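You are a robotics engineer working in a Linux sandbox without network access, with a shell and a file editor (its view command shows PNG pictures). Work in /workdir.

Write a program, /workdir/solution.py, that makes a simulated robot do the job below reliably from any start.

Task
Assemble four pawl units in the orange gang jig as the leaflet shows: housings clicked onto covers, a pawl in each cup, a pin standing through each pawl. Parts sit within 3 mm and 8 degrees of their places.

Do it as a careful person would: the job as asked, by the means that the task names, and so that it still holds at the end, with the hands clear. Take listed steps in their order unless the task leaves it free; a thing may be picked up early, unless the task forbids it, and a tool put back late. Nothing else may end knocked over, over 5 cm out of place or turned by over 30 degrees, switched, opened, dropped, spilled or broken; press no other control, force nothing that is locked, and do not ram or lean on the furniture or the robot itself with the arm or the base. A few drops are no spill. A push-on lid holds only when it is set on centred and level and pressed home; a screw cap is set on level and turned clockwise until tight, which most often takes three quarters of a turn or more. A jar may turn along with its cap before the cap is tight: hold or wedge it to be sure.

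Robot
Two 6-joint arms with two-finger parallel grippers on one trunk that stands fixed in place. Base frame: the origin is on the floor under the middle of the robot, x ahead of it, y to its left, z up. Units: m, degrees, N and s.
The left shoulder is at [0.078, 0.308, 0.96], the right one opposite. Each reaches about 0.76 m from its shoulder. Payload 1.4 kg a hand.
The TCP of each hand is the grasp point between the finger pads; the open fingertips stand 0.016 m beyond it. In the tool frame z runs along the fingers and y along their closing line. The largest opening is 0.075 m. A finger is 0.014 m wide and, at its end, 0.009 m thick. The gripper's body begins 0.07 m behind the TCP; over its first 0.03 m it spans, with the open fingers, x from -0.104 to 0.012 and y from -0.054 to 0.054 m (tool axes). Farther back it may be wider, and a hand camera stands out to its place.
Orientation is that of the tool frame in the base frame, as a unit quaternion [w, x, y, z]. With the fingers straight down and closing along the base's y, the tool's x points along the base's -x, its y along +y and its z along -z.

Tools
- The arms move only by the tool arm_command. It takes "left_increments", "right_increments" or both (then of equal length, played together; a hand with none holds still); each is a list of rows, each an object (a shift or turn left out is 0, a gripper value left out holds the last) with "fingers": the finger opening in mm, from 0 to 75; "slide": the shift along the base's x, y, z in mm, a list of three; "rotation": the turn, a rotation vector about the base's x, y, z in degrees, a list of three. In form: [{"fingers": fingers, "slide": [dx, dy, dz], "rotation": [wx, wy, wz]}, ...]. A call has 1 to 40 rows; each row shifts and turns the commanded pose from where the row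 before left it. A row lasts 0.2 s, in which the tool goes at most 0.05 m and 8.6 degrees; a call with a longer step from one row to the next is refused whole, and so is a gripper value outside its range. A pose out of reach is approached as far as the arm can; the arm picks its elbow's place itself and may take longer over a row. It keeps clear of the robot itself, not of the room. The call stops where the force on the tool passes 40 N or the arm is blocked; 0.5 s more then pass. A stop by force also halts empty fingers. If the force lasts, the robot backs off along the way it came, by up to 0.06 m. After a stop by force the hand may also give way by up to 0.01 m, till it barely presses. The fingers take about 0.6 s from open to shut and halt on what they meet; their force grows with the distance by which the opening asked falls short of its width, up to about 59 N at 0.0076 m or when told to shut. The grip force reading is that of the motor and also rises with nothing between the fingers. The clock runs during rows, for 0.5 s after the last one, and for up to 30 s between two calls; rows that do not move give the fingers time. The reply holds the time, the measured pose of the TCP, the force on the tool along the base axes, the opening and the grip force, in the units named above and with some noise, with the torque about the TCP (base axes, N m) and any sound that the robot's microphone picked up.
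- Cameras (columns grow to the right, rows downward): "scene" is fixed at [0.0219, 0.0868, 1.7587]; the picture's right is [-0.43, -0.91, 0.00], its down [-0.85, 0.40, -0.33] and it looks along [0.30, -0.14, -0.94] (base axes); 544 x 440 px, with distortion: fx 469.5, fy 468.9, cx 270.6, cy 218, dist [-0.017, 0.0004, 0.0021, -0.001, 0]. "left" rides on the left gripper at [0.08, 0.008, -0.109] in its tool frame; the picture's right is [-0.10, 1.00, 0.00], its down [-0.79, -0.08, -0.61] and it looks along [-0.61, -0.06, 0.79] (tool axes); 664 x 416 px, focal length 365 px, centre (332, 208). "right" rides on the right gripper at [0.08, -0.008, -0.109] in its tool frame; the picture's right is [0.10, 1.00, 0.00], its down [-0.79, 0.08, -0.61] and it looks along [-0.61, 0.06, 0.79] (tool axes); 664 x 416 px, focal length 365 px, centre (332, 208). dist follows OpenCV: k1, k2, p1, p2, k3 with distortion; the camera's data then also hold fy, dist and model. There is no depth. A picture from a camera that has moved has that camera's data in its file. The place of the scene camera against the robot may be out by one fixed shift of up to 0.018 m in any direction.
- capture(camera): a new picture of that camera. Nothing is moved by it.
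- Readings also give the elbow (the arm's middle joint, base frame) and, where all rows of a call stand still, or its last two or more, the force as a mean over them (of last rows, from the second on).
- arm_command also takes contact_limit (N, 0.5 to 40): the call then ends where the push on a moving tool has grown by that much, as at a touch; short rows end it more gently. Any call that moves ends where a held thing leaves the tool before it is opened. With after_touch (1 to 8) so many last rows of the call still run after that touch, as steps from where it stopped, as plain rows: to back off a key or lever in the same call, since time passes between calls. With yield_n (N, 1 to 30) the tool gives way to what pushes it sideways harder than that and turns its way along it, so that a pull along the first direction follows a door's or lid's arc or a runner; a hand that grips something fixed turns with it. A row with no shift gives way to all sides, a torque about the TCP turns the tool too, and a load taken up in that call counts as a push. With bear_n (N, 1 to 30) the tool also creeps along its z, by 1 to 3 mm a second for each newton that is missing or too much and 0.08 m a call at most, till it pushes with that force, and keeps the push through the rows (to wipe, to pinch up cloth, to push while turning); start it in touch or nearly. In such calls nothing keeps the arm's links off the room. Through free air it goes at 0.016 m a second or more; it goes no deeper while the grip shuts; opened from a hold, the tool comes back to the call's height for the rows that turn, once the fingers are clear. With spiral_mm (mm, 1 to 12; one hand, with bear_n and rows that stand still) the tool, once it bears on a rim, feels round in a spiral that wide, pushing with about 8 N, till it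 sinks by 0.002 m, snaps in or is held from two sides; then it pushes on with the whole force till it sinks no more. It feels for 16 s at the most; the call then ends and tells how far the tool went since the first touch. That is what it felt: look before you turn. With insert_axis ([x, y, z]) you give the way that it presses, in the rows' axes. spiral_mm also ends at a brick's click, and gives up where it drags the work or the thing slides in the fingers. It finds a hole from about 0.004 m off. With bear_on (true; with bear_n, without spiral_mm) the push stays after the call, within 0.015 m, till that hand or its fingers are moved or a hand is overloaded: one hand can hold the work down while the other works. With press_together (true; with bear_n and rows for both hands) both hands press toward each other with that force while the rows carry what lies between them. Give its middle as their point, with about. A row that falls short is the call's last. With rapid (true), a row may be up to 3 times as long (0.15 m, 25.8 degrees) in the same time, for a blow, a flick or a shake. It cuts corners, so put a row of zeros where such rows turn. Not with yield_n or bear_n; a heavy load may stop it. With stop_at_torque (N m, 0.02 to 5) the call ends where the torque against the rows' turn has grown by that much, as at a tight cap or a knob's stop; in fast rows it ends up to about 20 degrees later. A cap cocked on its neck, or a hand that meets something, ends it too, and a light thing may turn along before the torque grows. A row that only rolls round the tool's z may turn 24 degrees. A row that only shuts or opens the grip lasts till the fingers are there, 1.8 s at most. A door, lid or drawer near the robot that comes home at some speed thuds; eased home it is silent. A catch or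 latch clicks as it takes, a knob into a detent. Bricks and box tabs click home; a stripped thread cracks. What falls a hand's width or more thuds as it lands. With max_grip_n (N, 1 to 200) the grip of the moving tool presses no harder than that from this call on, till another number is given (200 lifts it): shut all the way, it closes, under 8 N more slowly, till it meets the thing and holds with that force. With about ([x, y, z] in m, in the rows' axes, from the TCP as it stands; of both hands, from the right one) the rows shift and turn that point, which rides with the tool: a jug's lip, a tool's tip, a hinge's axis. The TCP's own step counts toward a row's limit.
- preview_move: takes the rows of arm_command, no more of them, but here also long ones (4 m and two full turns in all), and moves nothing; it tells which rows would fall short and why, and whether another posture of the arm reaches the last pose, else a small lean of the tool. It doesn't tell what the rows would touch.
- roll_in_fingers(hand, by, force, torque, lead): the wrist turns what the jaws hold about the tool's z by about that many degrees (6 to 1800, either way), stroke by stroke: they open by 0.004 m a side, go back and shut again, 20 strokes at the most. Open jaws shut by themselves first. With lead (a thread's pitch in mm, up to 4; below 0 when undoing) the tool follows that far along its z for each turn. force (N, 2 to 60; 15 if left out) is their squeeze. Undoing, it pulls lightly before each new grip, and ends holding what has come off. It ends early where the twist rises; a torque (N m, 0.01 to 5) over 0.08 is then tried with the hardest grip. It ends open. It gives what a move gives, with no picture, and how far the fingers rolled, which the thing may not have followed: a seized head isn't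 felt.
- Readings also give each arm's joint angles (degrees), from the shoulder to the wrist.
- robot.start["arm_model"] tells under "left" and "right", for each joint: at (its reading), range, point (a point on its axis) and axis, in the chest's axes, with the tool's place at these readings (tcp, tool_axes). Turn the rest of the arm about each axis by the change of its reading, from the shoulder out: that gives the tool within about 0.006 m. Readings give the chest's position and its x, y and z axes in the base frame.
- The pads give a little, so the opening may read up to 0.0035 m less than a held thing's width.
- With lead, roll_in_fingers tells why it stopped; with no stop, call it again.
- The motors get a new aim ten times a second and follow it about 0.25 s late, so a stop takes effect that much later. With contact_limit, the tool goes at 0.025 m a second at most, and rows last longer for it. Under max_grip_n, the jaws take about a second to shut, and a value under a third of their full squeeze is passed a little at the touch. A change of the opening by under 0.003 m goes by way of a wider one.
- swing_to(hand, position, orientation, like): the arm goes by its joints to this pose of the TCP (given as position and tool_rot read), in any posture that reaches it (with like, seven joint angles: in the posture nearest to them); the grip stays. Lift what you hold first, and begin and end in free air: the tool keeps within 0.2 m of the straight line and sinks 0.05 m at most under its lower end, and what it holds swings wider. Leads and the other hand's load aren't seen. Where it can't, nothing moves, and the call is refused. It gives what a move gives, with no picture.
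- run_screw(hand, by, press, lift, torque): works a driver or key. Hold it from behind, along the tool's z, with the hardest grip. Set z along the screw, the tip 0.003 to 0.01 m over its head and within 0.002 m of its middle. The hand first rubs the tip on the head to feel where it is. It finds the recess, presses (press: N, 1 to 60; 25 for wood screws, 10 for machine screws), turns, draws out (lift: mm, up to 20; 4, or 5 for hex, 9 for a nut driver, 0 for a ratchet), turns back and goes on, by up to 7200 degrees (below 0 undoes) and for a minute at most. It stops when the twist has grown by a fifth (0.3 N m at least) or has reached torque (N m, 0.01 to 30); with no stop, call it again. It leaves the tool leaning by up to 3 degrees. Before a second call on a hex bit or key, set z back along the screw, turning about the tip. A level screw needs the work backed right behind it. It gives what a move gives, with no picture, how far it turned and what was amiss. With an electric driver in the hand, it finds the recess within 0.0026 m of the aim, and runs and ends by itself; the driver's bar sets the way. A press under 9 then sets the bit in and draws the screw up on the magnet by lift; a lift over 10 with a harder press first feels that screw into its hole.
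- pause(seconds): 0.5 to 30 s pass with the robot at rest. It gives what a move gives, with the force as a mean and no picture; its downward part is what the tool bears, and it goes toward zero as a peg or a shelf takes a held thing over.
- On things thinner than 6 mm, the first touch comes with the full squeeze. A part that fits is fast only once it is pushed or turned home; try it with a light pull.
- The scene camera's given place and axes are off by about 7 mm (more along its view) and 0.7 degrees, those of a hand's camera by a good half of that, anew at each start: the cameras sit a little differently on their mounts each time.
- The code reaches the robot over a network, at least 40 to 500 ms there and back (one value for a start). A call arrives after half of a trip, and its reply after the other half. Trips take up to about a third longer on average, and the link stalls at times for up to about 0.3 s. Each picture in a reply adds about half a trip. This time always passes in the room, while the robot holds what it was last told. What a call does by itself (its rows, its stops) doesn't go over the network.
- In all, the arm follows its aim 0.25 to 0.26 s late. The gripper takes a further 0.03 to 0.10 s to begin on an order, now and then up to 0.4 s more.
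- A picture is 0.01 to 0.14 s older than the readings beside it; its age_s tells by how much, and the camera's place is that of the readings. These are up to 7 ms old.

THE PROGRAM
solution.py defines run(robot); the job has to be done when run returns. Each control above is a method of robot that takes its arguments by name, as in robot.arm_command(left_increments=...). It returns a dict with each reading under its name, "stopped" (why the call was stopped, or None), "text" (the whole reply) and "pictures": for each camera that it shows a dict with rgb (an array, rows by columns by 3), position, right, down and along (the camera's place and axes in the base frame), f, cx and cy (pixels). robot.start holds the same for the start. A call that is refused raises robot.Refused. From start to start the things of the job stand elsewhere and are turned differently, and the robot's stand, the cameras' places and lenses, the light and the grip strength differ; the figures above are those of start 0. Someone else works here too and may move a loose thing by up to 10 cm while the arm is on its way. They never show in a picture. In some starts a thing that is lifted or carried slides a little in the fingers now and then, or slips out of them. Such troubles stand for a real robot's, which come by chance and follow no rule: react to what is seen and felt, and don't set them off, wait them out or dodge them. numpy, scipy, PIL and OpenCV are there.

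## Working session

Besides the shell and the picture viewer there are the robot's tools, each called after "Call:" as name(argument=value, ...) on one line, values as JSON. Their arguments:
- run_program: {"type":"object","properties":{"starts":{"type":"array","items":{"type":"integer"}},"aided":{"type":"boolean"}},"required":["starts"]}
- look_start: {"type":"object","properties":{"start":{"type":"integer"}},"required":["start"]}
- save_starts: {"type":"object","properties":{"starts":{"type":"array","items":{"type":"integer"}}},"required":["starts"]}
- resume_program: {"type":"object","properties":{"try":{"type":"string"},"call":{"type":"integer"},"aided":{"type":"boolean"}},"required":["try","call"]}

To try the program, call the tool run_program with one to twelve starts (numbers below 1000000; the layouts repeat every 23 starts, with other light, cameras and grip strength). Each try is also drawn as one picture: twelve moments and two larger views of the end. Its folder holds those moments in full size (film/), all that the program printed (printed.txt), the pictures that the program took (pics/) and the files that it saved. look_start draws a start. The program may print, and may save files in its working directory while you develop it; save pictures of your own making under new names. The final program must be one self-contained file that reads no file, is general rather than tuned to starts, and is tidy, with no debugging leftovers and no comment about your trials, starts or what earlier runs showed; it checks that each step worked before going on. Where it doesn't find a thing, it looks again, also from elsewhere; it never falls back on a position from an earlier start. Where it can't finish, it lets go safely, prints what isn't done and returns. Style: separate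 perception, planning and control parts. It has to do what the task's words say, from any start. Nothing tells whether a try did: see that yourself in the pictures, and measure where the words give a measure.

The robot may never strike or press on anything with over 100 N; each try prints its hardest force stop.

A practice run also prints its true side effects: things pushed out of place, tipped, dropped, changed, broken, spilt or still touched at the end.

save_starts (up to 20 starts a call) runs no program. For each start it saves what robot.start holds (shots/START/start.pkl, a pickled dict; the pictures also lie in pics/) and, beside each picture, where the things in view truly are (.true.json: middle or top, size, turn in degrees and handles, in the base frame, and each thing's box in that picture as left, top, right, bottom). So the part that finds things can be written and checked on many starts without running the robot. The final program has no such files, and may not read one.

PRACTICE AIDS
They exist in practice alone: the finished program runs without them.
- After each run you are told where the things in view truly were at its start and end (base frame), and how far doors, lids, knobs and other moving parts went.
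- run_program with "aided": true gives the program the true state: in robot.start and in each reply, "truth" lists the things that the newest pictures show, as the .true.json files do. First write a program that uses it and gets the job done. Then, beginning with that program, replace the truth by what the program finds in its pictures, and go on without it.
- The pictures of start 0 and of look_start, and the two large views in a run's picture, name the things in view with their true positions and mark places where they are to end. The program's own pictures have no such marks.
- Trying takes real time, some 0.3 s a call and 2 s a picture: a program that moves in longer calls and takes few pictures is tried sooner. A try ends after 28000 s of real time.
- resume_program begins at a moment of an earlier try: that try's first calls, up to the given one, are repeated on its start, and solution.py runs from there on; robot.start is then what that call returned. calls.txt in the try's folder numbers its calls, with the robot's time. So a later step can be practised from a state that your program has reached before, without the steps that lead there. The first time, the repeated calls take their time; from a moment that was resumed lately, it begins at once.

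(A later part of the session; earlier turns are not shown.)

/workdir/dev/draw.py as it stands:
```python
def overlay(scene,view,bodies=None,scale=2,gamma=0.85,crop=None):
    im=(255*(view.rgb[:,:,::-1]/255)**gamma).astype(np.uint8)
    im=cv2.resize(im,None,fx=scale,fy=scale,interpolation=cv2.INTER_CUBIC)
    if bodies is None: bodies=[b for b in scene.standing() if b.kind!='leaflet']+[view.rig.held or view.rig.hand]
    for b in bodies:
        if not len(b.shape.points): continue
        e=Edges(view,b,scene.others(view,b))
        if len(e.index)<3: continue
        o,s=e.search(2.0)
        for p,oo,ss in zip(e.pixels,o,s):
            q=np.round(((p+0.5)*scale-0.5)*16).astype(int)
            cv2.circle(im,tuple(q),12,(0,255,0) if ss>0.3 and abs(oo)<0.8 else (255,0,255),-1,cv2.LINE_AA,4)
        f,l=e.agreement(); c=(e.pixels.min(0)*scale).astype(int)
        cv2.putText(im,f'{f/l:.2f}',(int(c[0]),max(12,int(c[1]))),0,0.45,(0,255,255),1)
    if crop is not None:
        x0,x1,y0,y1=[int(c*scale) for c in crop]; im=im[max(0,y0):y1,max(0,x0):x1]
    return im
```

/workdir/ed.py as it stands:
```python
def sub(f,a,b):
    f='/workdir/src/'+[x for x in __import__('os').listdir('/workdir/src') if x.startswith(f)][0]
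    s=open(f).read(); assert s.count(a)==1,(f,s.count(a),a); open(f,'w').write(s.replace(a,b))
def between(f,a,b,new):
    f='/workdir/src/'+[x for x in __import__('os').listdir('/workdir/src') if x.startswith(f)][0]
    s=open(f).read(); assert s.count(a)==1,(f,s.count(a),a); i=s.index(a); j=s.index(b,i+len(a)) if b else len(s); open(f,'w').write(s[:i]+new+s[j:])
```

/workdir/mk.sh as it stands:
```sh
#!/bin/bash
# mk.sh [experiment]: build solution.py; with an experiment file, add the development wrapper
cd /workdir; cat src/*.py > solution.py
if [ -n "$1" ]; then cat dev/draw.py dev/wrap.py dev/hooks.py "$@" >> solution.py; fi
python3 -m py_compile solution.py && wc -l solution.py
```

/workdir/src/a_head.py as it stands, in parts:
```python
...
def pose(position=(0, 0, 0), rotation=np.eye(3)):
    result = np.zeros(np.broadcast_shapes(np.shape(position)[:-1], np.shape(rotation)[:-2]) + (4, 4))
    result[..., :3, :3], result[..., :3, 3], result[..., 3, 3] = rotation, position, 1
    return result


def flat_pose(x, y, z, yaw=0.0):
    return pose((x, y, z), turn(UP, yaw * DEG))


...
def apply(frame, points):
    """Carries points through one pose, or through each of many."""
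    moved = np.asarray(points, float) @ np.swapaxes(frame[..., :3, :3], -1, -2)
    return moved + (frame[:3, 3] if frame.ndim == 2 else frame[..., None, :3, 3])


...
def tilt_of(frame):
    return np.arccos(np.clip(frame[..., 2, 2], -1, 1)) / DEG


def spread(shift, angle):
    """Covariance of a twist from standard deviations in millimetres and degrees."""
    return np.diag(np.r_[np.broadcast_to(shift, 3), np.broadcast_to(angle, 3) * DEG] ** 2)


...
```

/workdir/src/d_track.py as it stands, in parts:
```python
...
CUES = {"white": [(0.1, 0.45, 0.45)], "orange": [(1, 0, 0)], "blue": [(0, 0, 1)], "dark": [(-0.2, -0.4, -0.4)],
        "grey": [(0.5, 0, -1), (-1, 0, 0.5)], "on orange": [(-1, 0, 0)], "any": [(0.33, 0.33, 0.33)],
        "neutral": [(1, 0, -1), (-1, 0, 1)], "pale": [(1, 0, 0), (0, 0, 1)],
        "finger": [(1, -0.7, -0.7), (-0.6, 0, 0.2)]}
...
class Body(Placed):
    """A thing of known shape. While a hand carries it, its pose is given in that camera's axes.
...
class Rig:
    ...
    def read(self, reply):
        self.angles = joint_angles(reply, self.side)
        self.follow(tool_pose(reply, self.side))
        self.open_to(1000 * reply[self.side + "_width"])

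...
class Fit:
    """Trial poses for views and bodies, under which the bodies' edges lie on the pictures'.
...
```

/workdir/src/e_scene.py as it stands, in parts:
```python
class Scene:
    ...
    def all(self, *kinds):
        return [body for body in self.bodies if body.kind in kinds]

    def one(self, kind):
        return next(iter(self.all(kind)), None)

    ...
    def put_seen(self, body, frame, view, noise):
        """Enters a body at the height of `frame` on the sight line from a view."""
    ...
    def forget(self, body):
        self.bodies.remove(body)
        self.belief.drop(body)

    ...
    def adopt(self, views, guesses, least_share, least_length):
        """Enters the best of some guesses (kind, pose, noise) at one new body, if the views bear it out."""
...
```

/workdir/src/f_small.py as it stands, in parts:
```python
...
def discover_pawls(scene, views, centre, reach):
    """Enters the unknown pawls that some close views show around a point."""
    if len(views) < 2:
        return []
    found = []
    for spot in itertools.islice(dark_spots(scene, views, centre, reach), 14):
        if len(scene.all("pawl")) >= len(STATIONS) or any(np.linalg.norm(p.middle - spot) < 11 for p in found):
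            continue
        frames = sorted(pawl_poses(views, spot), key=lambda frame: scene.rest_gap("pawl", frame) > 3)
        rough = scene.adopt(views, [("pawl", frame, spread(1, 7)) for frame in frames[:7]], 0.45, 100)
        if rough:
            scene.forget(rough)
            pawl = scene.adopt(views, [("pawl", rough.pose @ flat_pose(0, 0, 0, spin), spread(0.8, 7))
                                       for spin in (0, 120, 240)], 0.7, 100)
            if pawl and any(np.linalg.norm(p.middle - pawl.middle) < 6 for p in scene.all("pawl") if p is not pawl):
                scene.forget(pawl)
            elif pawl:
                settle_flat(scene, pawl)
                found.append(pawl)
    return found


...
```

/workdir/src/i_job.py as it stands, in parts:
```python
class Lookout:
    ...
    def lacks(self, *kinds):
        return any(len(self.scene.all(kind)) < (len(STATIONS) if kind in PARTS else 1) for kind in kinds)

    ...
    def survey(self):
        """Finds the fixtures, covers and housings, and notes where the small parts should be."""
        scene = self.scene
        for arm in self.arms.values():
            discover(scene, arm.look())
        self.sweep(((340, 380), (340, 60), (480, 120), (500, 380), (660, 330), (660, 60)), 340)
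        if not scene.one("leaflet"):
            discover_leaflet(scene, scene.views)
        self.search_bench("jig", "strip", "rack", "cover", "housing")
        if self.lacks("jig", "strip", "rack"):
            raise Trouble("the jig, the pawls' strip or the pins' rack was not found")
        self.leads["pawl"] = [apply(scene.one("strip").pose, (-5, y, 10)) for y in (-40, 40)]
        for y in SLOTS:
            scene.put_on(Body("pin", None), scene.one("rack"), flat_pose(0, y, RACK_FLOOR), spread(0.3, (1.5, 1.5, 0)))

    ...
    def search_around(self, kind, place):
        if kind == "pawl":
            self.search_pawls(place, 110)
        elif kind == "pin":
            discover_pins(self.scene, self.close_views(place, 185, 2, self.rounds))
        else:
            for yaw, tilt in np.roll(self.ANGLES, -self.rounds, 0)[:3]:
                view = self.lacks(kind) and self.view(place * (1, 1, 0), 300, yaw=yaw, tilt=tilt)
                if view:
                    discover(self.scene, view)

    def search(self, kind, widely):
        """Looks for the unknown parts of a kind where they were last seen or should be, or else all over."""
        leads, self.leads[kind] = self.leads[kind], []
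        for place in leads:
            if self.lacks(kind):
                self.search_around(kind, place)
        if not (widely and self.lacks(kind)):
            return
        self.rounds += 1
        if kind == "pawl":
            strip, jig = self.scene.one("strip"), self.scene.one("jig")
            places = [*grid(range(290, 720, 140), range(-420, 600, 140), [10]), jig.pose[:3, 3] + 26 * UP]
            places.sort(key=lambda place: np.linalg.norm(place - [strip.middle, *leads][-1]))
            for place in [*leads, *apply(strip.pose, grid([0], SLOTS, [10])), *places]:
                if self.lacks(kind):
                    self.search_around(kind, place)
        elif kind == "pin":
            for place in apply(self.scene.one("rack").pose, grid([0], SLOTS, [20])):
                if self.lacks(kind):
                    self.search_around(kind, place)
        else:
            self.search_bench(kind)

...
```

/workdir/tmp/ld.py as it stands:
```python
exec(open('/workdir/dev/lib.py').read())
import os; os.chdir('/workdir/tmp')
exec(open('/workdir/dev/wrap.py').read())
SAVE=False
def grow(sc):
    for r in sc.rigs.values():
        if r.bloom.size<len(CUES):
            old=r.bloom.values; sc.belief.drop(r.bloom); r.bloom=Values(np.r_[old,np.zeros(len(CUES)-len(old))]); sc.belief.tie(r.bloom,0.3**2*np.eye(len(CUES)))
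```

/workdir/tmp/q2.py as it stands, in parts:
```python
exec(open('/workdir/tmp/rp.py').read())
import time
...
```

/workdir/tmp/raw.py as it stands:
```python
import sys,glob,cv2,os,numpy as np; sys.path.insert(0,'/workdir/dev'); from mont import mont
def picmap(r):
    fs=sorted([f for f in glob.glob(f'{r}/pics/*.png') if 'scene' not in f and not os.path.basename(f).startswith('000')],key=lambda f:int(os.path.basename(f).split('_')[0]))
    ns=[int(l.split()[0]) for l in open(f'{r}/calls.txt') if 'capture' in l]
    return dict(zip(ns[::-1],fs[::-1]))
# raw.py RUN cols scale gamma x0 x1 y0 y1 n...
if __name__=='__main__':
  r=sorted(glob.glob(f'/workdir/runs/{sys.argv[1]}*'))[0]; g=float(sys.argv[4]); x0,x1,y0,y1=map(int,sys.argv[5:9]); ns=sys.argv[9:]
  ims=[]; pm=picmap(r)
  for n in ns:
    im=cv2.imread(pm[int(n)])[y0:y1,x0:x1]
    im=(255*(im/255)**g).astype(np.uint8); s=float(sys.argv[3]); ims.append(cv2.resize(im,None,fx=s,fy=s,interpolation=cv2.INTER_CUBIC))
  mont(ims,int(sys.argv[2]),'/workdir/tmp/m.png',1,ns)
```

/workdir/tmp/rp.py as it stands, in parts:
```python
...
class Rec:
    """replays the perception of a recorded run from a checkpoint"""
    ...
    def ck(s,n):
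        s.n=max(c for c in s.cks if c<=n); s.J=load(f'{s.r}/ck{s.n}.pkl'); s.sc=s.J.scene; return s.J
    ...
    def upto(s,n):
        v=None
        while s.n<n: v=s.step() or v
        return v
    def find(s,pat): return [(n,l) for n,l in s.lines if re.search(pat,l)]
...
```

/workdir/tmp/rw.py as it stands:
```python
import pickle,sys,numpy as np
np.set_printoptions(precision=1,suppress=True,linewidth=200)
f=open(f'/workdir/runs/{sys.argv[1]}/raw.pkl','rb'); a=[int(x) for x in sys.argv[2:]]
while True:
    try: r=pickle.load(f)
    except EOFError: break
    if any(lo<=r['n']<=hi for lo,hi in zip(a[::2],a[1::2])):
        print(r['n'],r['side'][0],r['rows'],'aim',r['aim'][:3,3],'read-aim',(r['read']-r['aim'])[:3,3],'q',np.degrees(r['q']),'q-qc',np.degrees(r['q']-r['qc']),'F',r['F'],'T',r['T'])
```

```bash
cd /workdir; grep -h -A1 "adopt pawl . 7" runs/03[5-9]*/log.txt | grep -B1 "adopt pawl . 3 None" | grep "adopt pawl . 7 (" | cut -c1-140; echo; grep -h "adopt pawl . 3 (" runs/03[5-9]*/log.txt | awk -F'array' '{print $2, $1}' | sort | head -24 | cut -c1-140
```

```text
[238 497s] adopt pawl 3 7 ('[608.4 155.    8.3] yaw -16.5 tilt 41.5', array([  0.53, 129.  ]))
[284 500s] adopt pawl 3 7 ('[567.8 388.6  12.6] yaw -38.6 tilt 83.8', array([  0.69, 157.61]))
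[284 500s] adopt pawl 3 7 ('[566.9 387.5  12.3] yaw -160.7 tilt 68.8', array([  0.6, 153. ]))
[284 500s] adopt pawl 3 7 ('[568.2 389.   12.1] yaw -39.9 tilt 84.7', array([  0.69, 136.6 ]))
[290 578s] adopt pawl 3 7 ('[596.8 215.   10.6] yaw -77.3 tilt 63.7', array([  0.46, 207.  ]))
[299 610s] adopt pawl 3 7 ('[602.4 216.5   9.2] yaw 76.5 tilt 19.4', array([  0.62, 304.08]))
[440 842s] adopt pawl 3 7 ('[602.2 216.6   9.4] yaw 76.0 tilt 18.2', array([  0.63, 311.62]))
[38 123s] adopt pawl 3 7 ('[485.2 261.8  12.5] yaw 130.8 tilt 49.6', array([  0.51, 176.6 ]))
[38 123s] adopt pawl 3 7 ('[486.1 260.4  16.8] yaw 63.4 tilt 142.1', array([  0.5 , 165.33]))
[269 636s] adopt pawl 3 7 ('[535.7 262.   14.7] yaw -58.0 tilt 63.6', array([  0.56, 193.35]))
[487 900s] adopt pawl 3 7 ('[306.7 301.1   1.1] yaw -55.8 tilt 3.9', array([  0.67, 343.58]))
[487 900s] adopt pawl 3 7 ('[306.6 301.1   1.2] yaw -56.0 tilt 4.3', array([  0.68, 345.13]))

([  0.62, 242.96])) [990 1537s] adopt pawl 3 3 ('[420.6  75.   45.8] yaw -0.6 tilt 0.7', 
([  0.66, 376.09])) [829 1288s] adopt pawl 5 3 ('[419.8  75.4  45.8] yaw 2.5 tilt 0.7', 
([  0.72, 225.24])) [1009 2203s] adopt pawl 3 3 ('[465.2  88.3  45.9] yaw -2.7 tilt 1.4', 
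([  0.72, 257.23])) [948 2074s] adopt pawl 3 3 ('[464.2  39.1  45.8] yaw -4.7 tilt 0.6', 
([  0.73, 250.5 ])) [464 906s] adopt pawl 3 3 ('[622.2 208.9   5.7] yaw 90.2 tilt 107.2', 
([  0.75, 228.34])) [967 1443s] adopt pawl 3 3 ('[401.8  93.6  45.8] yaw -8.4 tilt 0.2', 
([  0.75, 320.62])) [548 1113s] adopt pawl 3 3 ('[255.7 138.5   4.3] yaw 117.8 tilt 176.5', 
([  0.75, 322.7 ])) [495 1099s] adopt pawl 3 3 ('[299.4 252.6   1.5] yaw -78.0 tilt 2.5', 
([  0.75, 331.77])) [1943 4379s] adopt pawl 3 3 ('[307.8 172.9   1.3] yaw 152.4 tilt 4.7', 
([  0.76, 232.99])) [1567 2844s] adopt pawl 3 3 ('[419.9  74.6  46. ] yaw -0.7 tilt 0.2', 
([  0.76, 283.11])) [776 1697s] adopt pawl 3 3 ('[465.  -12.2  45.6] yaw -0.2 tilt 1.2', 
([  0.76, 318.67])) [554 959s] adopt pawl 3 3 ('[306.7 329.1   1.2] yaw -60.3 tilt 1.2', 
([  0.76, 329.08])) [547 1178s] adopt pawl 3 3 ('[350.9 229.6   0.4] yaw 169.7 tilt 1.9', 
([  0.77, 239.61])) [283 557s] adopt pawl 3 3 ('[586.1 269.3  15. ] yaw -10.0 tilt 1.1', 
([  0.77, 252.44])) [1015 2227s] adopt pawl 3 3 ('[464.8 -12.2  45.7] yaw 0.6 tilt 0.4', 
([  0.77, 400.59])) [1087 2088s] adopt pawl 5 3 ('[464.8  78.8  45.6] yaw -7.6 tilt 0.7', 
([  0.78, 242.66])) [283 557s] adopt pawl 3 3 ('[586.1 269.3  15. ] yaw -10.0 tilt 1.1', 
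([  0.78, 277.31])) [514 977s] adopt pawl 3 3 ('[305.3  29.1  46.5] yaw -0.0 tilt 0.5', 
([  0.79, 279.51])) [757 1566s] adopt pawl 3 3 ('[409.9  26.3  45.9] yaw -0.7 tilt 1.2', 
([  0.79, 293.25])) [265 575s] adopt pawl 3 3 ('[483.7 118.8  11.5] yaw 15.3 tilt 49.0', 
([  0.79, 298.02])) [265 575s] adopt pawl 3 3 ('[483.6 118.8  11.6] yaw 15.7 tilt 48.9', 
([  0.8 , 144.79])) [251 523s] adopt pawl 3 3 ('[490.7 408.8  19. ] yaw -54.4 tilt 176.1', 
([  0.8 , 227.23])) [283 557s] adopt pawl 3 3 ('[586.1 269.3  15. ] yaw -9.5 tilt 1.2', 
([  0.8 , 274.49])) [2359 5548s] adopt pawl 3 3 ('[324.4  71.8  46.5] yaw -2.1 tilt 0.6', 
```

```bash
cd /workdir; cat src/h_arm.py; python3 tmp/rw.py 039_start88 490 496
```

```text
# ============================================================================
# Control
# ============================================================================

class Trouble(Exception):
    """A step did not work out; the job goes on from what is seen next."""


class Lag:
    """How far the joints rest behind their command.

    Its terms are an offset of the commanded pose as it is reckoned here, each joint's friction, and
    the friction's growth with load. The robot scatters each call's command anew.
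    """

    SCATTER = spread(0.55, 0.13)

    def __init__(self, chain):
        self.chain = chain
        self.terms = np.r_[np.zeros(6), 0.16, 0.18, 0.22, 0.22, 0.25, 0.2, 0, 0.024, np.zeros(4)] * DEG
        self.cov = np.diag(np.repeat([0, 0.06 * DEG, 0.008 * DEG], 6) ** 2)
        self.doubt(0.2, 0.05)

    def doubt(self, shift, angle):
        self.cov[:6, :6] += spread(shift, angle)

    def causes(self, joints, directions):
        return np.c_[np.linalg.inv(self.chain.jacobian(joints)), np.diag(directions),
                     np.diag(directions * np.abs(self.chain.loads(joints)))]

    def predict(self, joints, directions):
        """The lag of joints that have moved in the given directions; with none, the middle of their friction."""
        return self.causes(joints, directions) @ self.terms

    def learn(self, joints, steps, lags):
        """Takes in the lags of the joints that have clearly moved, and hands over the offset that they show."""
        moved = np.abs(steps) > 0.5 * DEG
        causes = self.causes(joints, np.sign(steps))[moved]
        noise = causes[:, :6] @ self.SCATTER @ causes[:, :6].T + (0.08 * DEG) ** 2 * np.eye(len(causes))
        expected = causes @ self.cov @ causes.T + noise
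        gain, bound = self.cov @ causes.T @ np.linalg.inv(expected), np.maximum(DEG, 2.5 * np.sqrt(np.diag(expected)))
        self.terms += gain @ np.clip(lags[moved] - causes @ self.terms, -bound, bound)
        self.cov -= gain @ causes @ self.cov
        self.doubt(0.03, 0.01)
        offset, self.terms = self.terms[:6], np.r_[np.zeros(6), self.terms[6:]]
        return offset


class Arm:
    """Moves one hand to true poses, making up for the soft joints."""

    SHOULDER, WRIST = 1, [3, 4]
    SETTLE = [{}] * 3

    def __init__(self, robot, scene, side):
        self.robot, self.scene, self.side, self.rig = robot, scene, side, scene.rigs[side]
        self.aim = self.sent = tool_pose(robot.start, side)
        self.lag, self.parked, self.snaps, self.gripped = Lag(self.rig.chain), False, 0, 0.0

    def send(self, rows, **options):
        try:
            reply = self.robot.arm_command(**{self.side + "_increments": rows}, **options)
        except self.robot.Refused as refusal:
            self.aim = self.sent
            raise Trouble("a move was refused: %s" % refusal) from refusal
        self.sent = self.aim
        self.rig.read(reply)
        self.snaps += "snap" in reply["text"]
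        return reply

    def command(self, rows, **options):
        """Plays rows. Where they are cut short, the arm first comes to rest, which shows its commanded pose."""
        reply = self.send(rows, **options)
        if reply["stopped"] or "out of reach" in reply["text"]:
            self.aim = self.sent = tool_pose(self.send(2 * self.SETTLE), self.side)
            self.lag.doubt(3, 0.5)
            raise Trouble("the arm was stopped: %s" % (reply["stopped"] or "out of reach"))
        return reply

    def lost_hold(self):
        return self.rig.width < max(self.gripped - 2.5, 0.9)

    def look(self):
        return self.scene.observe(self.side, self.robot.capture(camera=self.side)["pictures"][self.side])

    def aim_for(self, joints, directions):
        return self.rig.chain.forward(joints + self.lag.predict(joints, directions))

    def nudge(self, steps, rows=(), **options):
        """Moves some joints a little, and leaves the others in the middle of their friction."""
        self.command(self.rows_to(self.aim_for(self.rig.joints + steps, np.sign(steps))) + list(rows), **options)

    def fingers(self, width, **options):
        self.nudge(np.zeros(6), [*self.SETTLE, {"fingers": float(width)}], **options)

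    def carry(self, tool, **options):
        """Shuts the fingers, goes to a pose close by and opens them, all in one call so that the hand doesn't stray."""
        end, shut, opened = self.posture_for(tool), {"fingers": 0.0}, {"fingers": float(self.rig.width)}
        rows = [*self.rows_to(self.aim_for(self.rig.joints, np.zeros(6))), *self.SETTLE, shut, {}]
        self.command([*rows, *self.rows_along(end, True, 7), *self.SETTLE, opened], **options)

    def path(self, end, straight, pace):
        """Postures from here to `end` that start and stop gently, at most `pace` millimetres apart."""
        chain, start = self.rig.chain, self.rig.joints
        first, last, sweep = chain.forward(start), chain.forward(end), np.abs(end - start)[:4].max() / DEG
        for count in itertools.count(int(max(3, sweep / 3, 2.3 * np.sqrt(sweep)))):
            shares = np.sin(np.linspace(0, np.pi / 2, count + 1))[:, None] ** 2
            postures = start + shares * (end - start)
            if straight:
                turns = Rotation.from_rotvec(shares * rotvec(inv(first) @ last)).as_matrix()
                line = chain.inverse(pose(first[:3, 3] + shares * (last - first)[:3, 3], first[:3, :3] @ turns))
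                postures += np.nan_to_num(line - line[0] - shares * (line[-1] - line[0]))
            tools = chain.forward(postures)
            steps = inv(tools[:-1]) @ tools[1:]
            if np.linalg.norm(steps[:, :3, 3], axis=1).max() < pace \
                    and np.linalg.norm(rotvec(steps), axis=1).max() < min(7.2, pace / 3) * DEG:
                return postures[1:]

    def posture_for(self, tool):
        posture = self.rig.posture(tool)
        if not self.rig.chain.slack(posture) > 0.5:
            raise Trouble("a pose is out of reach")
        return posture

    def directions_to(self, end):
        return np.sign(end - self.rig.joints) * (np.abs(end - self.rig.joints) > 0.04 * DEG)

    def move(self, tool, straight=True, pace=15, touching=False):
        """Goes to a pose. A move that may end `touching` something tells nothing of the joints' lag."""
        start, end = self.rig.joints, self.posture_for(tool)
        rows, commanded = self.rows_along(end, straight, pace), end + self.lag.predict(end, self.directions_to(end))
        self.parked = False
        for first in range(0, len(rows), 39):
            reply = self.command(rows[first:first + 39] + [{}])
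        if not touching:
            offset = self.lag.learn(end, end - start, commanded - self.rig.joints)
            self.aim = self.sent = pose(self.aim[:3, 3] - offset[:3], rot(-offset[3:]) @ self.aim[:3, :3])
        return reply

    def rows_along(self, end, straight, pace):
        """Rows that bring the joints to a posture."""
        directions = self.directions_to(end)
        return [row for posture in self.path(end, straight, pace)
                for row in self.rows_to(self.aim_for(posture, directions))]

    def rows_to(self, aim):
        """Rows that take the commanded pose to a new one, in the robot's own smallest steps."""
        slide, rotation = (aim - self.aim)[:3, 3], rotvec(aim @ inv(self.aim)) / DEG
        count = int(max(np.linalg.norm(slide) / 49, np.linalg.norm(rotation) / 8.5)) + 1
        slide, rotation = np.round(slide / count, 1), np.round(rotation / count, 2)
        self.aim = pose(self.aim[:3, 3] + count * slide, rot(count * rotation * DEG) @ self.aim[:3, :3])
        return [{"slide": slide.tolist(), "rotation": rotation.tolist()} for _ in range(count)]

    def shift(self, offset, rows=1):
        """Shifts the commanded pose as it stands, so that each joint keeps its lag."""
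        self.command([row for _ in range(rows) for row in self.rows_to(pose(offset / rows) @ self.aim)])

    def levers(self, point):
        """How far a point of the tool shifts with each joint."""
        return self.rig.chain.jacobian(self.rig.links(self.rig.joints), point)[:3]

    def centre(self, target, point, across):
        """Turns the wrist till the shoulder alone would swing a point of the tool within `across` of a target."""
        tries = 0
        for _ in range(12):
            levers, miss = self.levers(point), target - apply(self.rig.tool(), point)
            wrist = np.linalg.solve(levers[:, [self.SHOULDER, *self.WRIST]], miss)[1:]
            offs = np.abs(wrist) * np.linalg.norm(levers[:, self.WRIST], axis=0)
            if np.linalg.norm(offs) < across or tries > 5:
                break
            steps, before = np.zeros(6), self.rig.joints
            steps[self.WRIST] = (offs > 0.6 * across) * (0.7 * wrist + 0.05 * DEG * tries * np.sign(wrist))
            self.nudge(steps)
            tries = 0 if (self.rig.joints - before) @ unit(steps) > 0.06 * DEG else tries + 1

    def swing(self, level, point, along):
        """Moves the shoulder alone till a point of the tool is within `along` of a level.

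        Returns whether it got there; where something holds it up, it stays in light touch with that.
        """
        lead = 0.0
        for _ in range(14):
            miss = level - apply(self.rig.tool(), point)[2]
            if abs(miss) < along or lead > 3.5:
                break
            self.nudge(np.eye(6)[self.SHOULDER] * (0.6 * miss + lead * np.sign(miss)) / self.levers(point)[2, self.SHOULDER])
            left = level - apply(self.rig.tool(), point)[2]
            lead = 0.0 if abs(left - miss) > 0.7 else lead + 0.25 + lead / 2
        return lead <= 3.5

    def creep(self, tool, point, across, along):
        """Brings a point of the tool to within `across` and `along` the vertical of where a pose has it.

        Each joint's friction makes a short move by all of them stray, so wrist and shoulder take
        turns. Returns whether nothing held the hand up.
        """
        target, centred = apply(tool, point), False
        for _ in range(10):
            height = apply(self.rig.tool(), point)[2] - target[2]
            if abs(height) < along + 0.3 * centred:
                if centred:
                    break
                self.centre(target + height * UP, point, across)
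                centred = True
            else:
                drop = height / np.ceil(abs(height) / 3.5)
                if not centred:
                    self.centre(target + (height - drop / 2) * UP, point, max(across, 0.8))
                if not self.swing(target[2] + height - drop, point, along if drop == height else 1.5):
                    return False
        return True

    def travel(self, tool, fingers=None):
        """Goes to a pose over and around whatever is in the way."""
        tools = plan_transit(self.scene, self.rig, tool)
        if tools is None:
            raise Trouble("no clear way was found")
        for waypoint in tools:
            far = np.linalg.norm((waypoint - self.rig.tool())[:2, 3]) > 10 or apart(waypoint, self.rig.tool())[1] > 5
            self.move(waypoint, not far, 42 if far else 25)
        if fingers is not None and abs(fingers - self.rig.width) > 1:
            self.fingers(fingers)

    def park(self):
        if not self.parked:
            self.travel(parking_pose(self.scene, self.rig))
            self.parked = True
491 l 21 aim [297.  289.9 812.4] read-aim [ 0.3  0.3 -0.1] q [  2.6   7.  137.6  28.4  81.4 -37. ] q-qc [ 0.   0.2 -0.2  0.1  0.2  0.1] F [0.5, -0.4, -0.3] T [0.01, 0.03, 0.04]
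493 l 5 aim [298.5 290.1 828.6] read-aim [-1.6  1.  -2.1] q [  2.5   4.8 136.   32.5  81.4 -37.4] q-qc [-0.1  0.4  0.1 -0.   0.  -0.4] F [0.6, 0.2, -1.5] T [0.04, -0.02, -0.01]
496 l 25 aim [500.9 228.4 826.4] read-aim [-2.4  0.9  1.3] q [  9.1  45.9  74.3  52.6  82.3 -30.2] q-qc [ 0.1 -0.5  0.7 -0.   0.5  0.4] F [-5.6, 1.0, -0.3] T [0.0, -0.05, 0.02]
```

```bash
cd /workdir; export OMP_NUM_THREADS=1 OPENBLAS_NUM_THREADS=1; cat > tmp/q3.py <<'E'
exec(open('/workdir/tmp/rp.py').read())
VAR=[[(0.5,0,-1),(-1,0,0.5)],[(1.0,-1.5,0),(-1,0,0.5)],[(0.8,-0.6,-0.6),(-1,0,0.6)],[(1.0,-0.7,-0.7),(-1,0,0.7)],[(1.3,-1.0,-0.7),(-1.3,0,1.0)]]
for run in sys.argv[1:]:
    R=Rec(run)
    ev=[(n,l) for n,l in R.find('^adopt pawl . 3 \(|^adopt pawl . 7 \(.*0.6[78]')]
    seen=set()
    for n,l in ev:
        m=re.search(r"\[ *([-\d.]+) +([-\d.]+) +([-\d.]+) *\] yaw ([-\d.]+) tilt ([-\d.]+)",l); x,y,z,yaw,tilt=map(float,m.groups())
        if tilt>12 or (n in seen and z>10): continue
        if z>30 and len([k for k in seen if k<n])>7: continue
        seen.add(n)
        J=R.ck(n-1); sc=R.sc
        R.upto(n)
        for b in sc.all('pawl'):
            if not b.carrier and np.linalg.norm(b.pose[:3,3]-(x,y,z))<12: sc.forget(b)
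        if any(r.held for r in sc.rigs.values()): 
            for r in sc.rigs.values():
                if r.held: sc.forget(r.held); r.held=None
        views=sc.views[-3:]; out=[]
        for var in VAR:
            CUES['grey']=var
            for v in views: v.images={}
            body=Body('pawl',flat_pose(x,y,z,yaw)); sc.put_seen(body,body.pose,views[-1],spread(0.8,4)); fit=Fit(sc,views,[body]); sc.forget(body)
            p=fit.poses[body]; out.append('%.2f(%4.1f %4.1f %4.1f t%3.1f)'%(fit.shares[body],*(p[:3,3]-(x,y,z)),tilt_of(p)))
        CUES['grey']=VAR[0]
        print(run[-7:],n,'z%4.1f'%z,' '.join(out),flush=True)
E
timeout 570 python3 tmp/q3.py 039_start82 039_start88 039_start83 > tmp/q2a.txt 2>&1 & timeout 570 python3 tmp/q3.py 039_start62 039_start43 039_start68 > tmp/q2b.txt 2>&1; wait; cat tmp/q2a.txt tmp/q2b.txt | sort -k3 | cut -c1-200
```

```text
/workdir/tmp/q3.py:5: SyntaxWarning: invalid escape sequence '\('
/workdir/tmp/q3.py:5: SyntaxWarning: invalid escape sequence '\('
  ev=[(n,l) for n,l in R.find('^adopt pawl . 3 \(|^adopt pawl . 7 \(.*0.6[78]')]
  ev=[(n,l) for n,l in R.find('^adopt pawl . 3 \(|^adopt pawl . 7 \(.*0.6[78]')]
start43 769 z 0.0 0.80(-0.0 -0.1  0.1 t1.1) 0.81(-0.0 -0.1  0.1 t1.2) 0.82( 0.0 -0.1  0.1 t1.3) 0.83(-0.0 -0.1  0.1 t1.5) 0.84( 0.0 -0.1  0.1 t1.7)
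start68 534 z 0.7 0.85( 0.0 -0.1  0.0 t0.2) 0.86( 0.1 -0.1  0.1 t0.5) 0.87( 0.1 -0.1  0.0 t0.5) 0.88( 0.1 -0.1  0.0 t0.5) 0.89( 0.1 -0.1  0.0 t0.6)
start43 879 z 0.8 0.86( 0.0 -0.0 -0.0 t0.7) 0.88( 0.0 -0.0 -0.0 t0.5) 0.88( 0.0 -0.0 -0.0 t0.4) 0.90( 0.0 -0.0 -0.0 t0.5) 0.90( 0.0 -0.0 -0.0 t0.8)
start88 487 z 1.1 0.70( 0.0  0.1 -0.1 t0.5) 0.74( 0.0  0.1 -0.0 t1.1) 0.75( 0.0  0.1 -0.1 t0.8) 0.76( 0.1  0.1 -0.1 t1.0) 0.78( 0.1  0.2 -0.0 t0.6)
start88 589 z 1.1 0.84( 0.0 -0.1 -0.1 t3.6) 0.86( 0.0 -0.1 -0.1 t3.3) 0.86( 0.1 -0.1 -0.1 t3.5) 0.87( 0.1 -0.1 -0.1 t3.4) 0.88( 0.1 -0.1 -0.1 t3.2)
start88 487 z 1.2 0.70( 0.1  0.1 -0.2 t0.8) 0.74( 0.1  0.1 -0.1 t1.1) 0.76( 0.1  0.1 -0.1 t0.9) 0.77( 0.2  0.1 -0.1 t1.0) 0.79( 0.2  0.2 -0.1 t0.7)
start68 443 z 1.2 0.83( 0.1 -0.0 -0.1 t1.8) 0.85( 0.1 -0.0 -0.0 t2.1) 0.86( 0.1 -0.0 -0.0 t1.9) 0.87( 0.1 -0.0 -0.1 t1.6) 0.88( 0.1 -0.0 -0.1 t1.5)
start83 495 z 1.5 0.74(-0.0 -0.0 -0.1 t1.7) 0.71(-0.0 -0.0  0.1 t1.0) 0.74(-0.0 -0.0  0.0 t1.6) 0.81( 0.0 -0.0 -0.1 t2.4) 0.79( 0.0 -0.0 -0.0 t1.5)
start62 290 z 7.4 0.68(-0.1  0.1  0.2 t4.3) 0.68(-0.1  0.1  0.2 t3.8) 0.69(-0.1  0.2  0.2 t4.3) 0.70(-0.1  0.2  0.2 t4.4) 0.70(-0.1  0.2  0.2 t4.3)
start62 290 z 7.5 0.85( 0.0 -0.0  0.1 t0.8) 0.83( 0.1 -0.0  0.1 t0.4) 0.84( 0.0 -0.0  0.1 t0.8) 0.86( 0.0 -0.0  0.1 t0.8) 0.85( 0.0 -0.0  0.1 t0.8)
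start88 284 z 7.5 0.88( 0.0  0.1  0.0 t1.4) 0.87( 0.0  0.0  0.1 t1.3) 0.88( 0.0  0.0  0.0 t1.3) 0.89( 0.0  0.0  0.0 t1.2) 0.89( 0.0  0.0  0.0 t1.3)
start88 284 z 7.5 0.94(-0.0  0.0  0.0 t0.6) 0.95( 0.0 -0.0  0.0 t1.0) 0.95(-0.0  0.0  0.0 t0.7) 0.95(-0.0  0.0  0.0 t0.7) 0.95(-0.0 -0.0  0.0 t0.6)
start83 276 z 7.6 0.90(-0.1  0.1  0.2 t1.0) 0.93(-0.1  0.1  0.2 t0.1) 0.92(-0.1  0.1  0.2 t0.3) 0.93(-0.1  0.1  0.2 t0.6) 0.94(-0.1  0.1  0.2 t0.2)
start62 290 z 7.7 0.90(-0.0 -0.0  0.1 t0.9) 0.91(-0.0 -0.0  0.1 t1.0) 0.92(-0.0 -0.0  0.1 t0.9) 0.92(-0.0 -0.0  0.1 t0.7) 0.92(-0.0 -0.0  0.1 t0.7)
start68 256 z 7.7 0.92(-0.0 -0.0  0.1 t0.4) 0.91(-0.0 -0.0  0.1 t0.5) 0.93(-0.0 -0.0  0.1 t0.4) 0.93(-0.0 -0.0  0.1 t0.5) 0.94(-0.0 -0.0  0.1 t0.6)
start82 265 z15.0 0.94(-0.0 -0.0 -0.0 t1.0) 0.93(-0.0 -0.0 -0.1 t1.1) 0.95(-0.0 -0.0 -0.0 t1.0) 0.95(-0.0 -0.0 -0.0 t0.9) 0.96(-0.0 -0.0 -0.0 t0.9)
start82 283 z15.2 0.92( 0.0 -0.0  0.1 t0.4) 0.92( 0.0 -0.0  0.1 t0.6) 0.92( 0.0 -0.0  0.1 t0.4) 0.93( 0.0 -0.0  0.1 t0.4) 0.93( 0.0 -0.0  0.1 t0.4)
start68 248 z15.3 0.92( 0.0 -0.0  0.0 t0.2) 0.93( 0.0 -0.0  0.0 t0.4) 0.94( 0.0 -0.0  0.0 t0.2) 0.94( 0.0 -0.0  0.0 t0.2) 0.94( 0.0 -0.0  0.0 t0.2)
start88 284 z15.4 0.92(-0.0  0.0  0.0 t0.3) 0.91(-0.0  0.0  0.0 t0.3) 0.92(-0.0  0.0  0.0 t0.2) 0.93(-0.0  0.0  0.0 t0.2) 0.93(-0.0  0.0  0.0 t0.1)
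start83 269 z15.5 0.93(-0.0  0.0 -0.0 t0.3) 0.92( 0.0  0.0 -0.1 t0.5) 0.93(-0.0  0.0 -0.0 t0.2) 0.94(-0.0  0.0 -0.0 t0.2) 0.95(-0.0  0.0 -0.0 t0.2)
start83 276 z15.6 0.95(-0.0  0.2  0.1 t0.9) 0.93(-0.0  0.2  0.1 t0.9) 0.95(-0.0  0.2  0.1 t1.0) 0.95(-0.0  0.2  0.1 t0.9) 0.95(-0.0  0.2  0.1 t0.9)
start43 592 z15.9 0.94( 0.0 -0.0 -0.0 t0.2) 0.94( 0.0 -0.1 -0.0 t0.2) 0.94( 0.0 -0.0 -0.0 t0.2) 0.94( 0.0 -0.0 -0.0 t0.2) 0.94( 0.0 -0.0 -0.0 t0.2)
start62 290 z16.0 0.98(-0.0  0.0 -0.0 t0.7) 0.97(-0.0  0.0 -0.0 t0.7) 0.98(-0.0  0.0 -0.0 t0.8) 0.98(-0.0  0.0 -0.0 t0.8) 0.98(-0.0  0.0 -0.0 t0.8)
start43 657 z45.4 0.96( 0.1  0.1 -0.1 t0.6) 0.96( 0.0  0.1 -0.1 t0.5) 0.96( 0.0  0.1 -0.1 t0.5) 0.95( 0.0  0.1 -0.1 t0.6) 0.94( 0.0  0.1 -0.1 t0.5)
start88 385 z45.5 0.86( 0.0  0.0 -0.1 t0.6) 0.87( 0.0  0.0 -0.1 t0.5) 0.86( 0.0  0.0 -0.1 t0.4) 0.83( 0.0  0.0 -0.1 t0.6) 0.83( 0.0  0.0 -0.0 t0.6)
start43 939 z45.6 0.93(-0.0 -0.0 -0.1 t0.7) 0.93(-0.0 -0.0 -0.1 t0.7) 0.92(-0.1 -0.0 -0.1 t0.7) 0.90(-0.0 -0.0 -0.0 t0.5) 0.88(-0.1 -0.0 -0.1 t0.6)
start62 472 z45.6 0.94(-0.0 -0.0 -0.1 t0.7) 0.93(-0.0 -0.0 -0.1 t0.9) 0.93(-0.0 -0.0 -0.1 t0.7) 0.93(-0.0 -0.0 -0.1 t0.7) 0.92(-0.0 -0.0 -0.1 t0.7)
start62 530 z45.7 0.86( 0.1 -0.1 -0.2 t1.3) 0.86( 0.1 -0.1 -0.1 t1.2) 0.86( 0.1 -0.1 -0.2 t1.5) 0.85( 0.1 -0.1 -0.2 t1.0) 0.85( 0.1 -0.1 -0.2 t0.8)
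start83 612 z45.7 0.87( 0.1  0.0 -0.1 t0.7) 0.87( 0.1  0.0 -0.1 t0.7) 0.86( 0.1  0.0 -0.1 t0.6) 0.85( 0.1  0.0 -0.1 t0.6) 0.84( 0.1  0.0 -0.1 t0.6)
start82 351 z45.7 0.89( 0.0  0.1 -0.1 t0.6) 0.89( 0.0  0.1 -0.1 t0.6) 0.89( 0.0  0.1 -0.1 t0.6) 0.89( 0.0  0.1 -0.1 t0.6) 0.89(-0.0  0.1 -0.0 t0.6)
start43 724 z45.7 0.90( 0.2  0.0 -0.2 t0.7) 0.90( 0.2  0.0 -0.2 t0.7) 0.90( 0.2  0.0 -0.2 t0.7) 0.89( 0.2  0.0 -0.2 t0.2) 0.89( 0.2  0.0 -0.2 t0.3)
start68 339 z45.7 0.91( 0.0 -0.0 -0.1 t0.9) 0.91( 0.0 -0.0 -0.1 t0.9) 0.91( 0.0 -0.0 -0.1 t0.8) 0.88( 0.1 -0.0 -0.1 t0.9) 0.89( 0.1  0.0 -0.0 t1.0)
start68 494 z45.7 0.92(-0.0  0.0 -0.0 t0.6) 0.92(-0.0  0.0 -0.0 t0.6) 0.92(-0.0  0.0 -0.0 t0.6) 0.92(-0.0  0.0  0.0 t0.7) 0.91(-0.0  0.0  0.0 t0.9)
start83 452 z45.7 0.93( 0.0 -0.0 -0.1 t0.1) 0.93( 0.0 -0.0 -0.1 t0.1) 0.92( 0.0 -0.0 -0.1 t0.1) 0.92( 0.0 -0.0 -0.1 t0.4) 0.91(-0.0 -0.0 -0.0 t0.8)
start88 441 z45.7 0.95( 0.0 -0.0 -0.1 t0.5) 0.95( 0.0 -0.0 -0.1 t0.6) 0.95( 0.0 -0.0 -0.1 t0.5) 0.93( 0.0 -0.0 -0.1 t0.5) 0.91( 0.0 -0.0 -0.0 t0.4)
start43 836 z45.7 0.95( 0.1 -0.1 -0.1 t0.8) 0.95( 0.1 -0.1 -0.1 t0.6) 0.95( 0.1 -0.1 -0.1 t0.6) 0.94( 0.2 -0.1 -0.1 t0.7) 0.92( 0.1 -0.1 -0.1 t0.6)
start82 617 z45.8 0.86( 0.1  0.0 -0.1 t0.6) 0.86( 0.1  0.0 -0.1 t0.6) 0.85( 0.1  0.0 -0.1 t0.6) 0.84( 0.0  0.0 -0.1 t0.7) 0.82( 0.0  0.0 -0.0 t0.7)
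start83 326 z45.8 0.94(-0.0 -0.0 -0.1 t0.7) 0.94(-0.0 -0.0 -0.1 t0.7) 0.94(-0.0 -0.0 -0.1 t0.7) 0.94(-0.0 -0.0 -0.1 t0.6) 0.93(-0.0 -0.0 -0.0 t0.6)
start88 345 z45.8 0.96(-0.1  0.1 -0.0 t0.8) 0.96(-0.1  0.1 -0.0 t0.8) 0.96(-0.1  0.1 -0.0 t0.8) 0.95(-0.1  0.1  0.0 t0.7) 0.94(-0.1  0.1  0.1 t0.7)
start43 1014 z45.9 0.77(-0.0  0.1 -0.1 t0.8) 0.77(-0.0  0.1 -0.1 t0.8) 0.76(-0.0  0.1 -0.1 t0.9) 0.75(-0.0  0.1 -0.0 t1.0) 0.71(-0.0  0.1 -0.0 t1.1)
start82 761 z45.9 0.84( 0.2 -0.1 -0.2 t0.1) 0.84( 0.2 -0.1 -0.2 t0.1) 0.84( 0.1 -0.1 -0.2 t0.1) 0.82( 0.1 -0.1 -0.1 t0.1) 0.80( 0.1 -0.1 -0.1 t0.1)
start62 685 z45.9 0.89( 0.0 -0.0 -0.2 t0.3) 0.89( 0.0 -0.0 -0.2 t0.3) 0.88( 0.0 -0.0 -0.2 t0.2) 0.87( 0.0  0.0 -0.2 t0.3) 0.88( 0.0  0.0 -0.2 t0.2)
start82 469 z45.9 0.94( 0.0  0.0 -0.2 t0.6) 0.94( 0.0  0.0 -0.2 t0.6) 0.93( 0.0  0.0 -0.1 t0.6) 0.92( 0.0  0.0 -0.1 t0.7) 0.91( 0.0  0.0 -0.1 t0.9)
start88 637 z45.9 0.95( 0.1 -0.1 -0.2 t0.7) 0.95( 0.1 -0.1 -0.2 t0.7) 0.94( 0.1 -0.1 -0.1 t1.1) 0.92( 0.1 -0.1 -0.1 t1.0) 0.90( 0.0 -0.1 -0.1 t1.2)
start88 703 z46.0 0.85( 0.1  0.0 -0.1 t0.5) 0.85( 0.1  0.0 -0.1 t0.5) 0.84( 0.0  0.1 -0.0 t0.5) 0.82( 0.0  0.1  0.0 t0.6) 0.80(-0.0  0.1  0.1 t0.7)
start62 355 z46.0 0.87( 0.1 -0.1 -0.1 t0.3) 0.87( 0.1 -0.1 -0.0 t0.1) 0.87( 0.1 -0.1 -0.0 t0.4) 0.86( 0.0 -0.1 -0.0 t0.7) 0.84( 0.0 -0.1 -0.1 t0.8)
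start62 414 z46.0 0.95( 0.2 -0.1 -0.2 t0.4) 0.95( 0.1 -0.1 -0.1 t0.4) 0.95( 0.2 -0.1 -0.2 t0.4) 0.95( 0.2 -0.1 -0.2 t0.3) 0.95( 0.1 -0.1 -0.2 t0.3)
start83 536 z46.1 0.91( 0.2 -0.2 -0.1 t0.8) 0.91( 0.2 -0.2 -0.1 t0.8) 0.91( 0.2 -0.2 -0.1 t0.9) 0.90( 0.2 -0.2 -0.0 t1.2) 0.89( 0.2 -0.2 -0.0 t1.4)
start83 403 z46.1 0.95( 0.3 -0.2 -0.1 t0.3) 0.95( 0.3 -0.2 -0.1 t0.3) 0.95( 0.3 -0.2 -0.1 t0.4) 0.94( 0.3 -0.2 -0.1 t0.5) 0.94( 0.3 -0.2 -0.1 t0.7)
start62 608 z46.3 0.87( 0.1  0.1 -0.2 t0.1) 0.86( 0.1  0.1 -0.2 t0.3) 0.86( 0.1  0.1 -0.1 t0.4) 0.84( 0.1  0.1 -0.1 t0.4) 0.83( 0.0  0.1 -0.1 t0.7)
start68 399 z46.3 0.94( 0.1  0.0 -0.1 t0.3) 0.94( 0.1  0.0 -0.1 t0.3) 0.94( 0.1  0.0 -0.1 t0.4) 0.94( 0.0  0.0 -0.1 t0.4) 0.93( 0.1  0.0 -0.1 t0.7)
start68 589 z46.4 0.85( 0.1  0.0 -0.2 t1.4) 0.85( 0.1  0.0 -0.2 t1.4) 0.86( 0.1  0.0 -0.1 t1.2) 0.86( 0.1  0.0 -0.1 t1.3) 0.84( 0.2  0.0 -0.0 t1.2)
start82 417 z46.4 0.92( 0.2 -0.2 -0.2 t0.7) 0.92( 0.2 -0.2 -0.2 t0.7) 0.91( 0.2 -0.2 -0.2 t0.7) 0.91( 0.2 -0.2 -0.2 t0.7) 0.89( 0.2 -0.2 -0.1 t1.0)
start82 690 z46.6 0.87(-0.1  0.0 -0.2 t0.2) 0.87(-0.1  0.0 -0.2 t0.2) 0.85(-0.1  0.0 -0.2 t0.2) 0.82(-0.2  0.0 -0.2 t0.5) 0.81(-0.2  0.0 -0.1 t0.7)
start62 781 z46.7 0.87( 0.1  0.1 -0.2 t0.6) 0.87( 0.1  0.1 -0.2 t0.6) 0.86( 0.1  0.1 -0.2 t0.5) 0.86( 0.1  0.1 -0.2 t0.5) 0.85( 0.1  0.1 -0.2 t0.6)
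```

```bash
cd /workdir; export OMP_NUM_THREADS=1 OPENBLAS_NUM_THREADS=1; cat > tmp/e2.py <<'E'
from ed import *
sub('f_','''            pawl = scene.adopt(views, [("pawl", rough.pose @ flat_pose(0, 0, 0, spin), spread(0.8, 7))
                                       for spin in (0, 120, 240)], 0.7, 100)
''','''            on_bare_table = rough.pose[2, 3] < 3 and tilt_of(rough.pose) < 12
            pawl = scene.adopt(views, [("pawl", rough.pose @ flat_pose(0, 0, 0, spin), spread(0.8, 7))
                                       for spin in (0, 120, 240)], 0.55 if on_bare_table else 0.7, 100)
''')
between('i_','''        leads, self.leads[kind] = self.leads[kind], []''','''        if kind == "pawl":
            strip''','''        leads = self.leads[kind]
        for place in leads[::-1]:
            if self.lacks(kind):
                self.search_around(kind, place)
        if self.lacks(kind):
            self.rounds += 1
            if widely:
                self.search_widely(kind, leads)
        if not self.lacks(kind):
            leads.clear()

    def search_widely(self, kind, leads):
''')
sub('i_','''self.leads["pawl"] = [apply(scene.one("strip").pose, (-5, y, 10)) for y in (-40, 40)]''','''self.leads["pawl"] = [apply(scene.one("strip").pose, (-5, y, 10)) for y in (40, -40)]''')
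E
PYTHONPATH=. python3 tmp/e2.py; sed -n 88,122p src/i_job.py; cat ed.py; cat dev/x4.py; grep -n "search" dev/wrap.py dev/hooks.py dev/dry.py
```

```text
        elif kind == "pin":
            discover_pins(self.scene, self.close_views(place, 185, 2, self.rounds))
        else:
            for yaw, tilt in np.roll(self.ANGLES, -self.rounds, 0)[:3]:
                view = self.lacks(kind) and self.view(place * (1, 1, 0), 300, yaw=yaw, tilt=tilt)
                if view:
                    discover(self.scene, view)

    def search(self, kind, widely):
        """Looks for the unknown parts of a kind where they were last seen or should be, or else all over."""
        leads = self.leads[kind]
        for place in leads[::-1]:
            if self.lacks(kind):
                self.search_around(kind, place)
        if self.lacks(kind):
            self.rounds += 1
            if widely:
                self.search_widely(kind, leads)
        if not self.lacks(kind):
            leads.clear()

    def search_widely(self, kind, leads):
        if kind == "pawl":
            strip, jig = self.scene.one("strip"), self.scene.one("jig")
            places = [*grid(range(290, 720, 140), range(-420, 600, 140), [10]), jig.pose[:3, 3] + 26 * UP]
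            places.sort(key=lambda place: np.linalg.norm(place - [strip.middle, *leads][-1]))
            for place in [*leads, *apply(strip.pose, grid([0], SLOTS, [10])), *places]:
                if self.lacks(kind):
                    self.search_around(kind, place)
        elif kind == "pin":
            for place in apply(self.scene.one("rack").pose, grid([0], SLOTS, [20])):
                if self.lacks(kind):
                    self.search_around(kind, place)
        else:
            self.search_bench(kind)
def sub(f,a,b):
    f='/workdir/src/'+[x for x in __import__('os').listdir('/workdir/src') if x.startswith(f)][0]
    s=open(f).read(); assert s.count(a)==1,(f,s.count(a),a); open(f,'w').write(s.replace(a,b))
def between(f,a,b,new):
    f='/workdir/src/'+[x for x in __import__('os').listdir('/workdir/src') if x.startswith(f)][0]
    s=open(f).read(); assert s.count(a)==1,(f,s.count(a),a); i=s.index(a); j=s.index(b,i+len(a)) if b else len(s); open(f,'w').write(s[:i]+new+s[j:])
_N['cap']=1500
def run(robot):
    J=Job(Spy(robot))
    try: J.run()
    except Exception: traceback.print_exc()
    show(J.scene); dump(J,'state.pkl')
dev/hooks.py:23:hook(Lookout,'search_around',lambda b,r,s,k,pl:log('SEARCHED',k,pl.round(),[fmt(p.pose) for p in s.scene.all(k) if p not in b]),lambda s,k,pl:s.scene.all(k))
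```

```bash
cd /workdir; cp -r src src_bak8; ./mk.sh dev/x4.py; python3 -c "import ast;ast.parse(open('solution.py').read())"
```

```text
2981 solution.py
```

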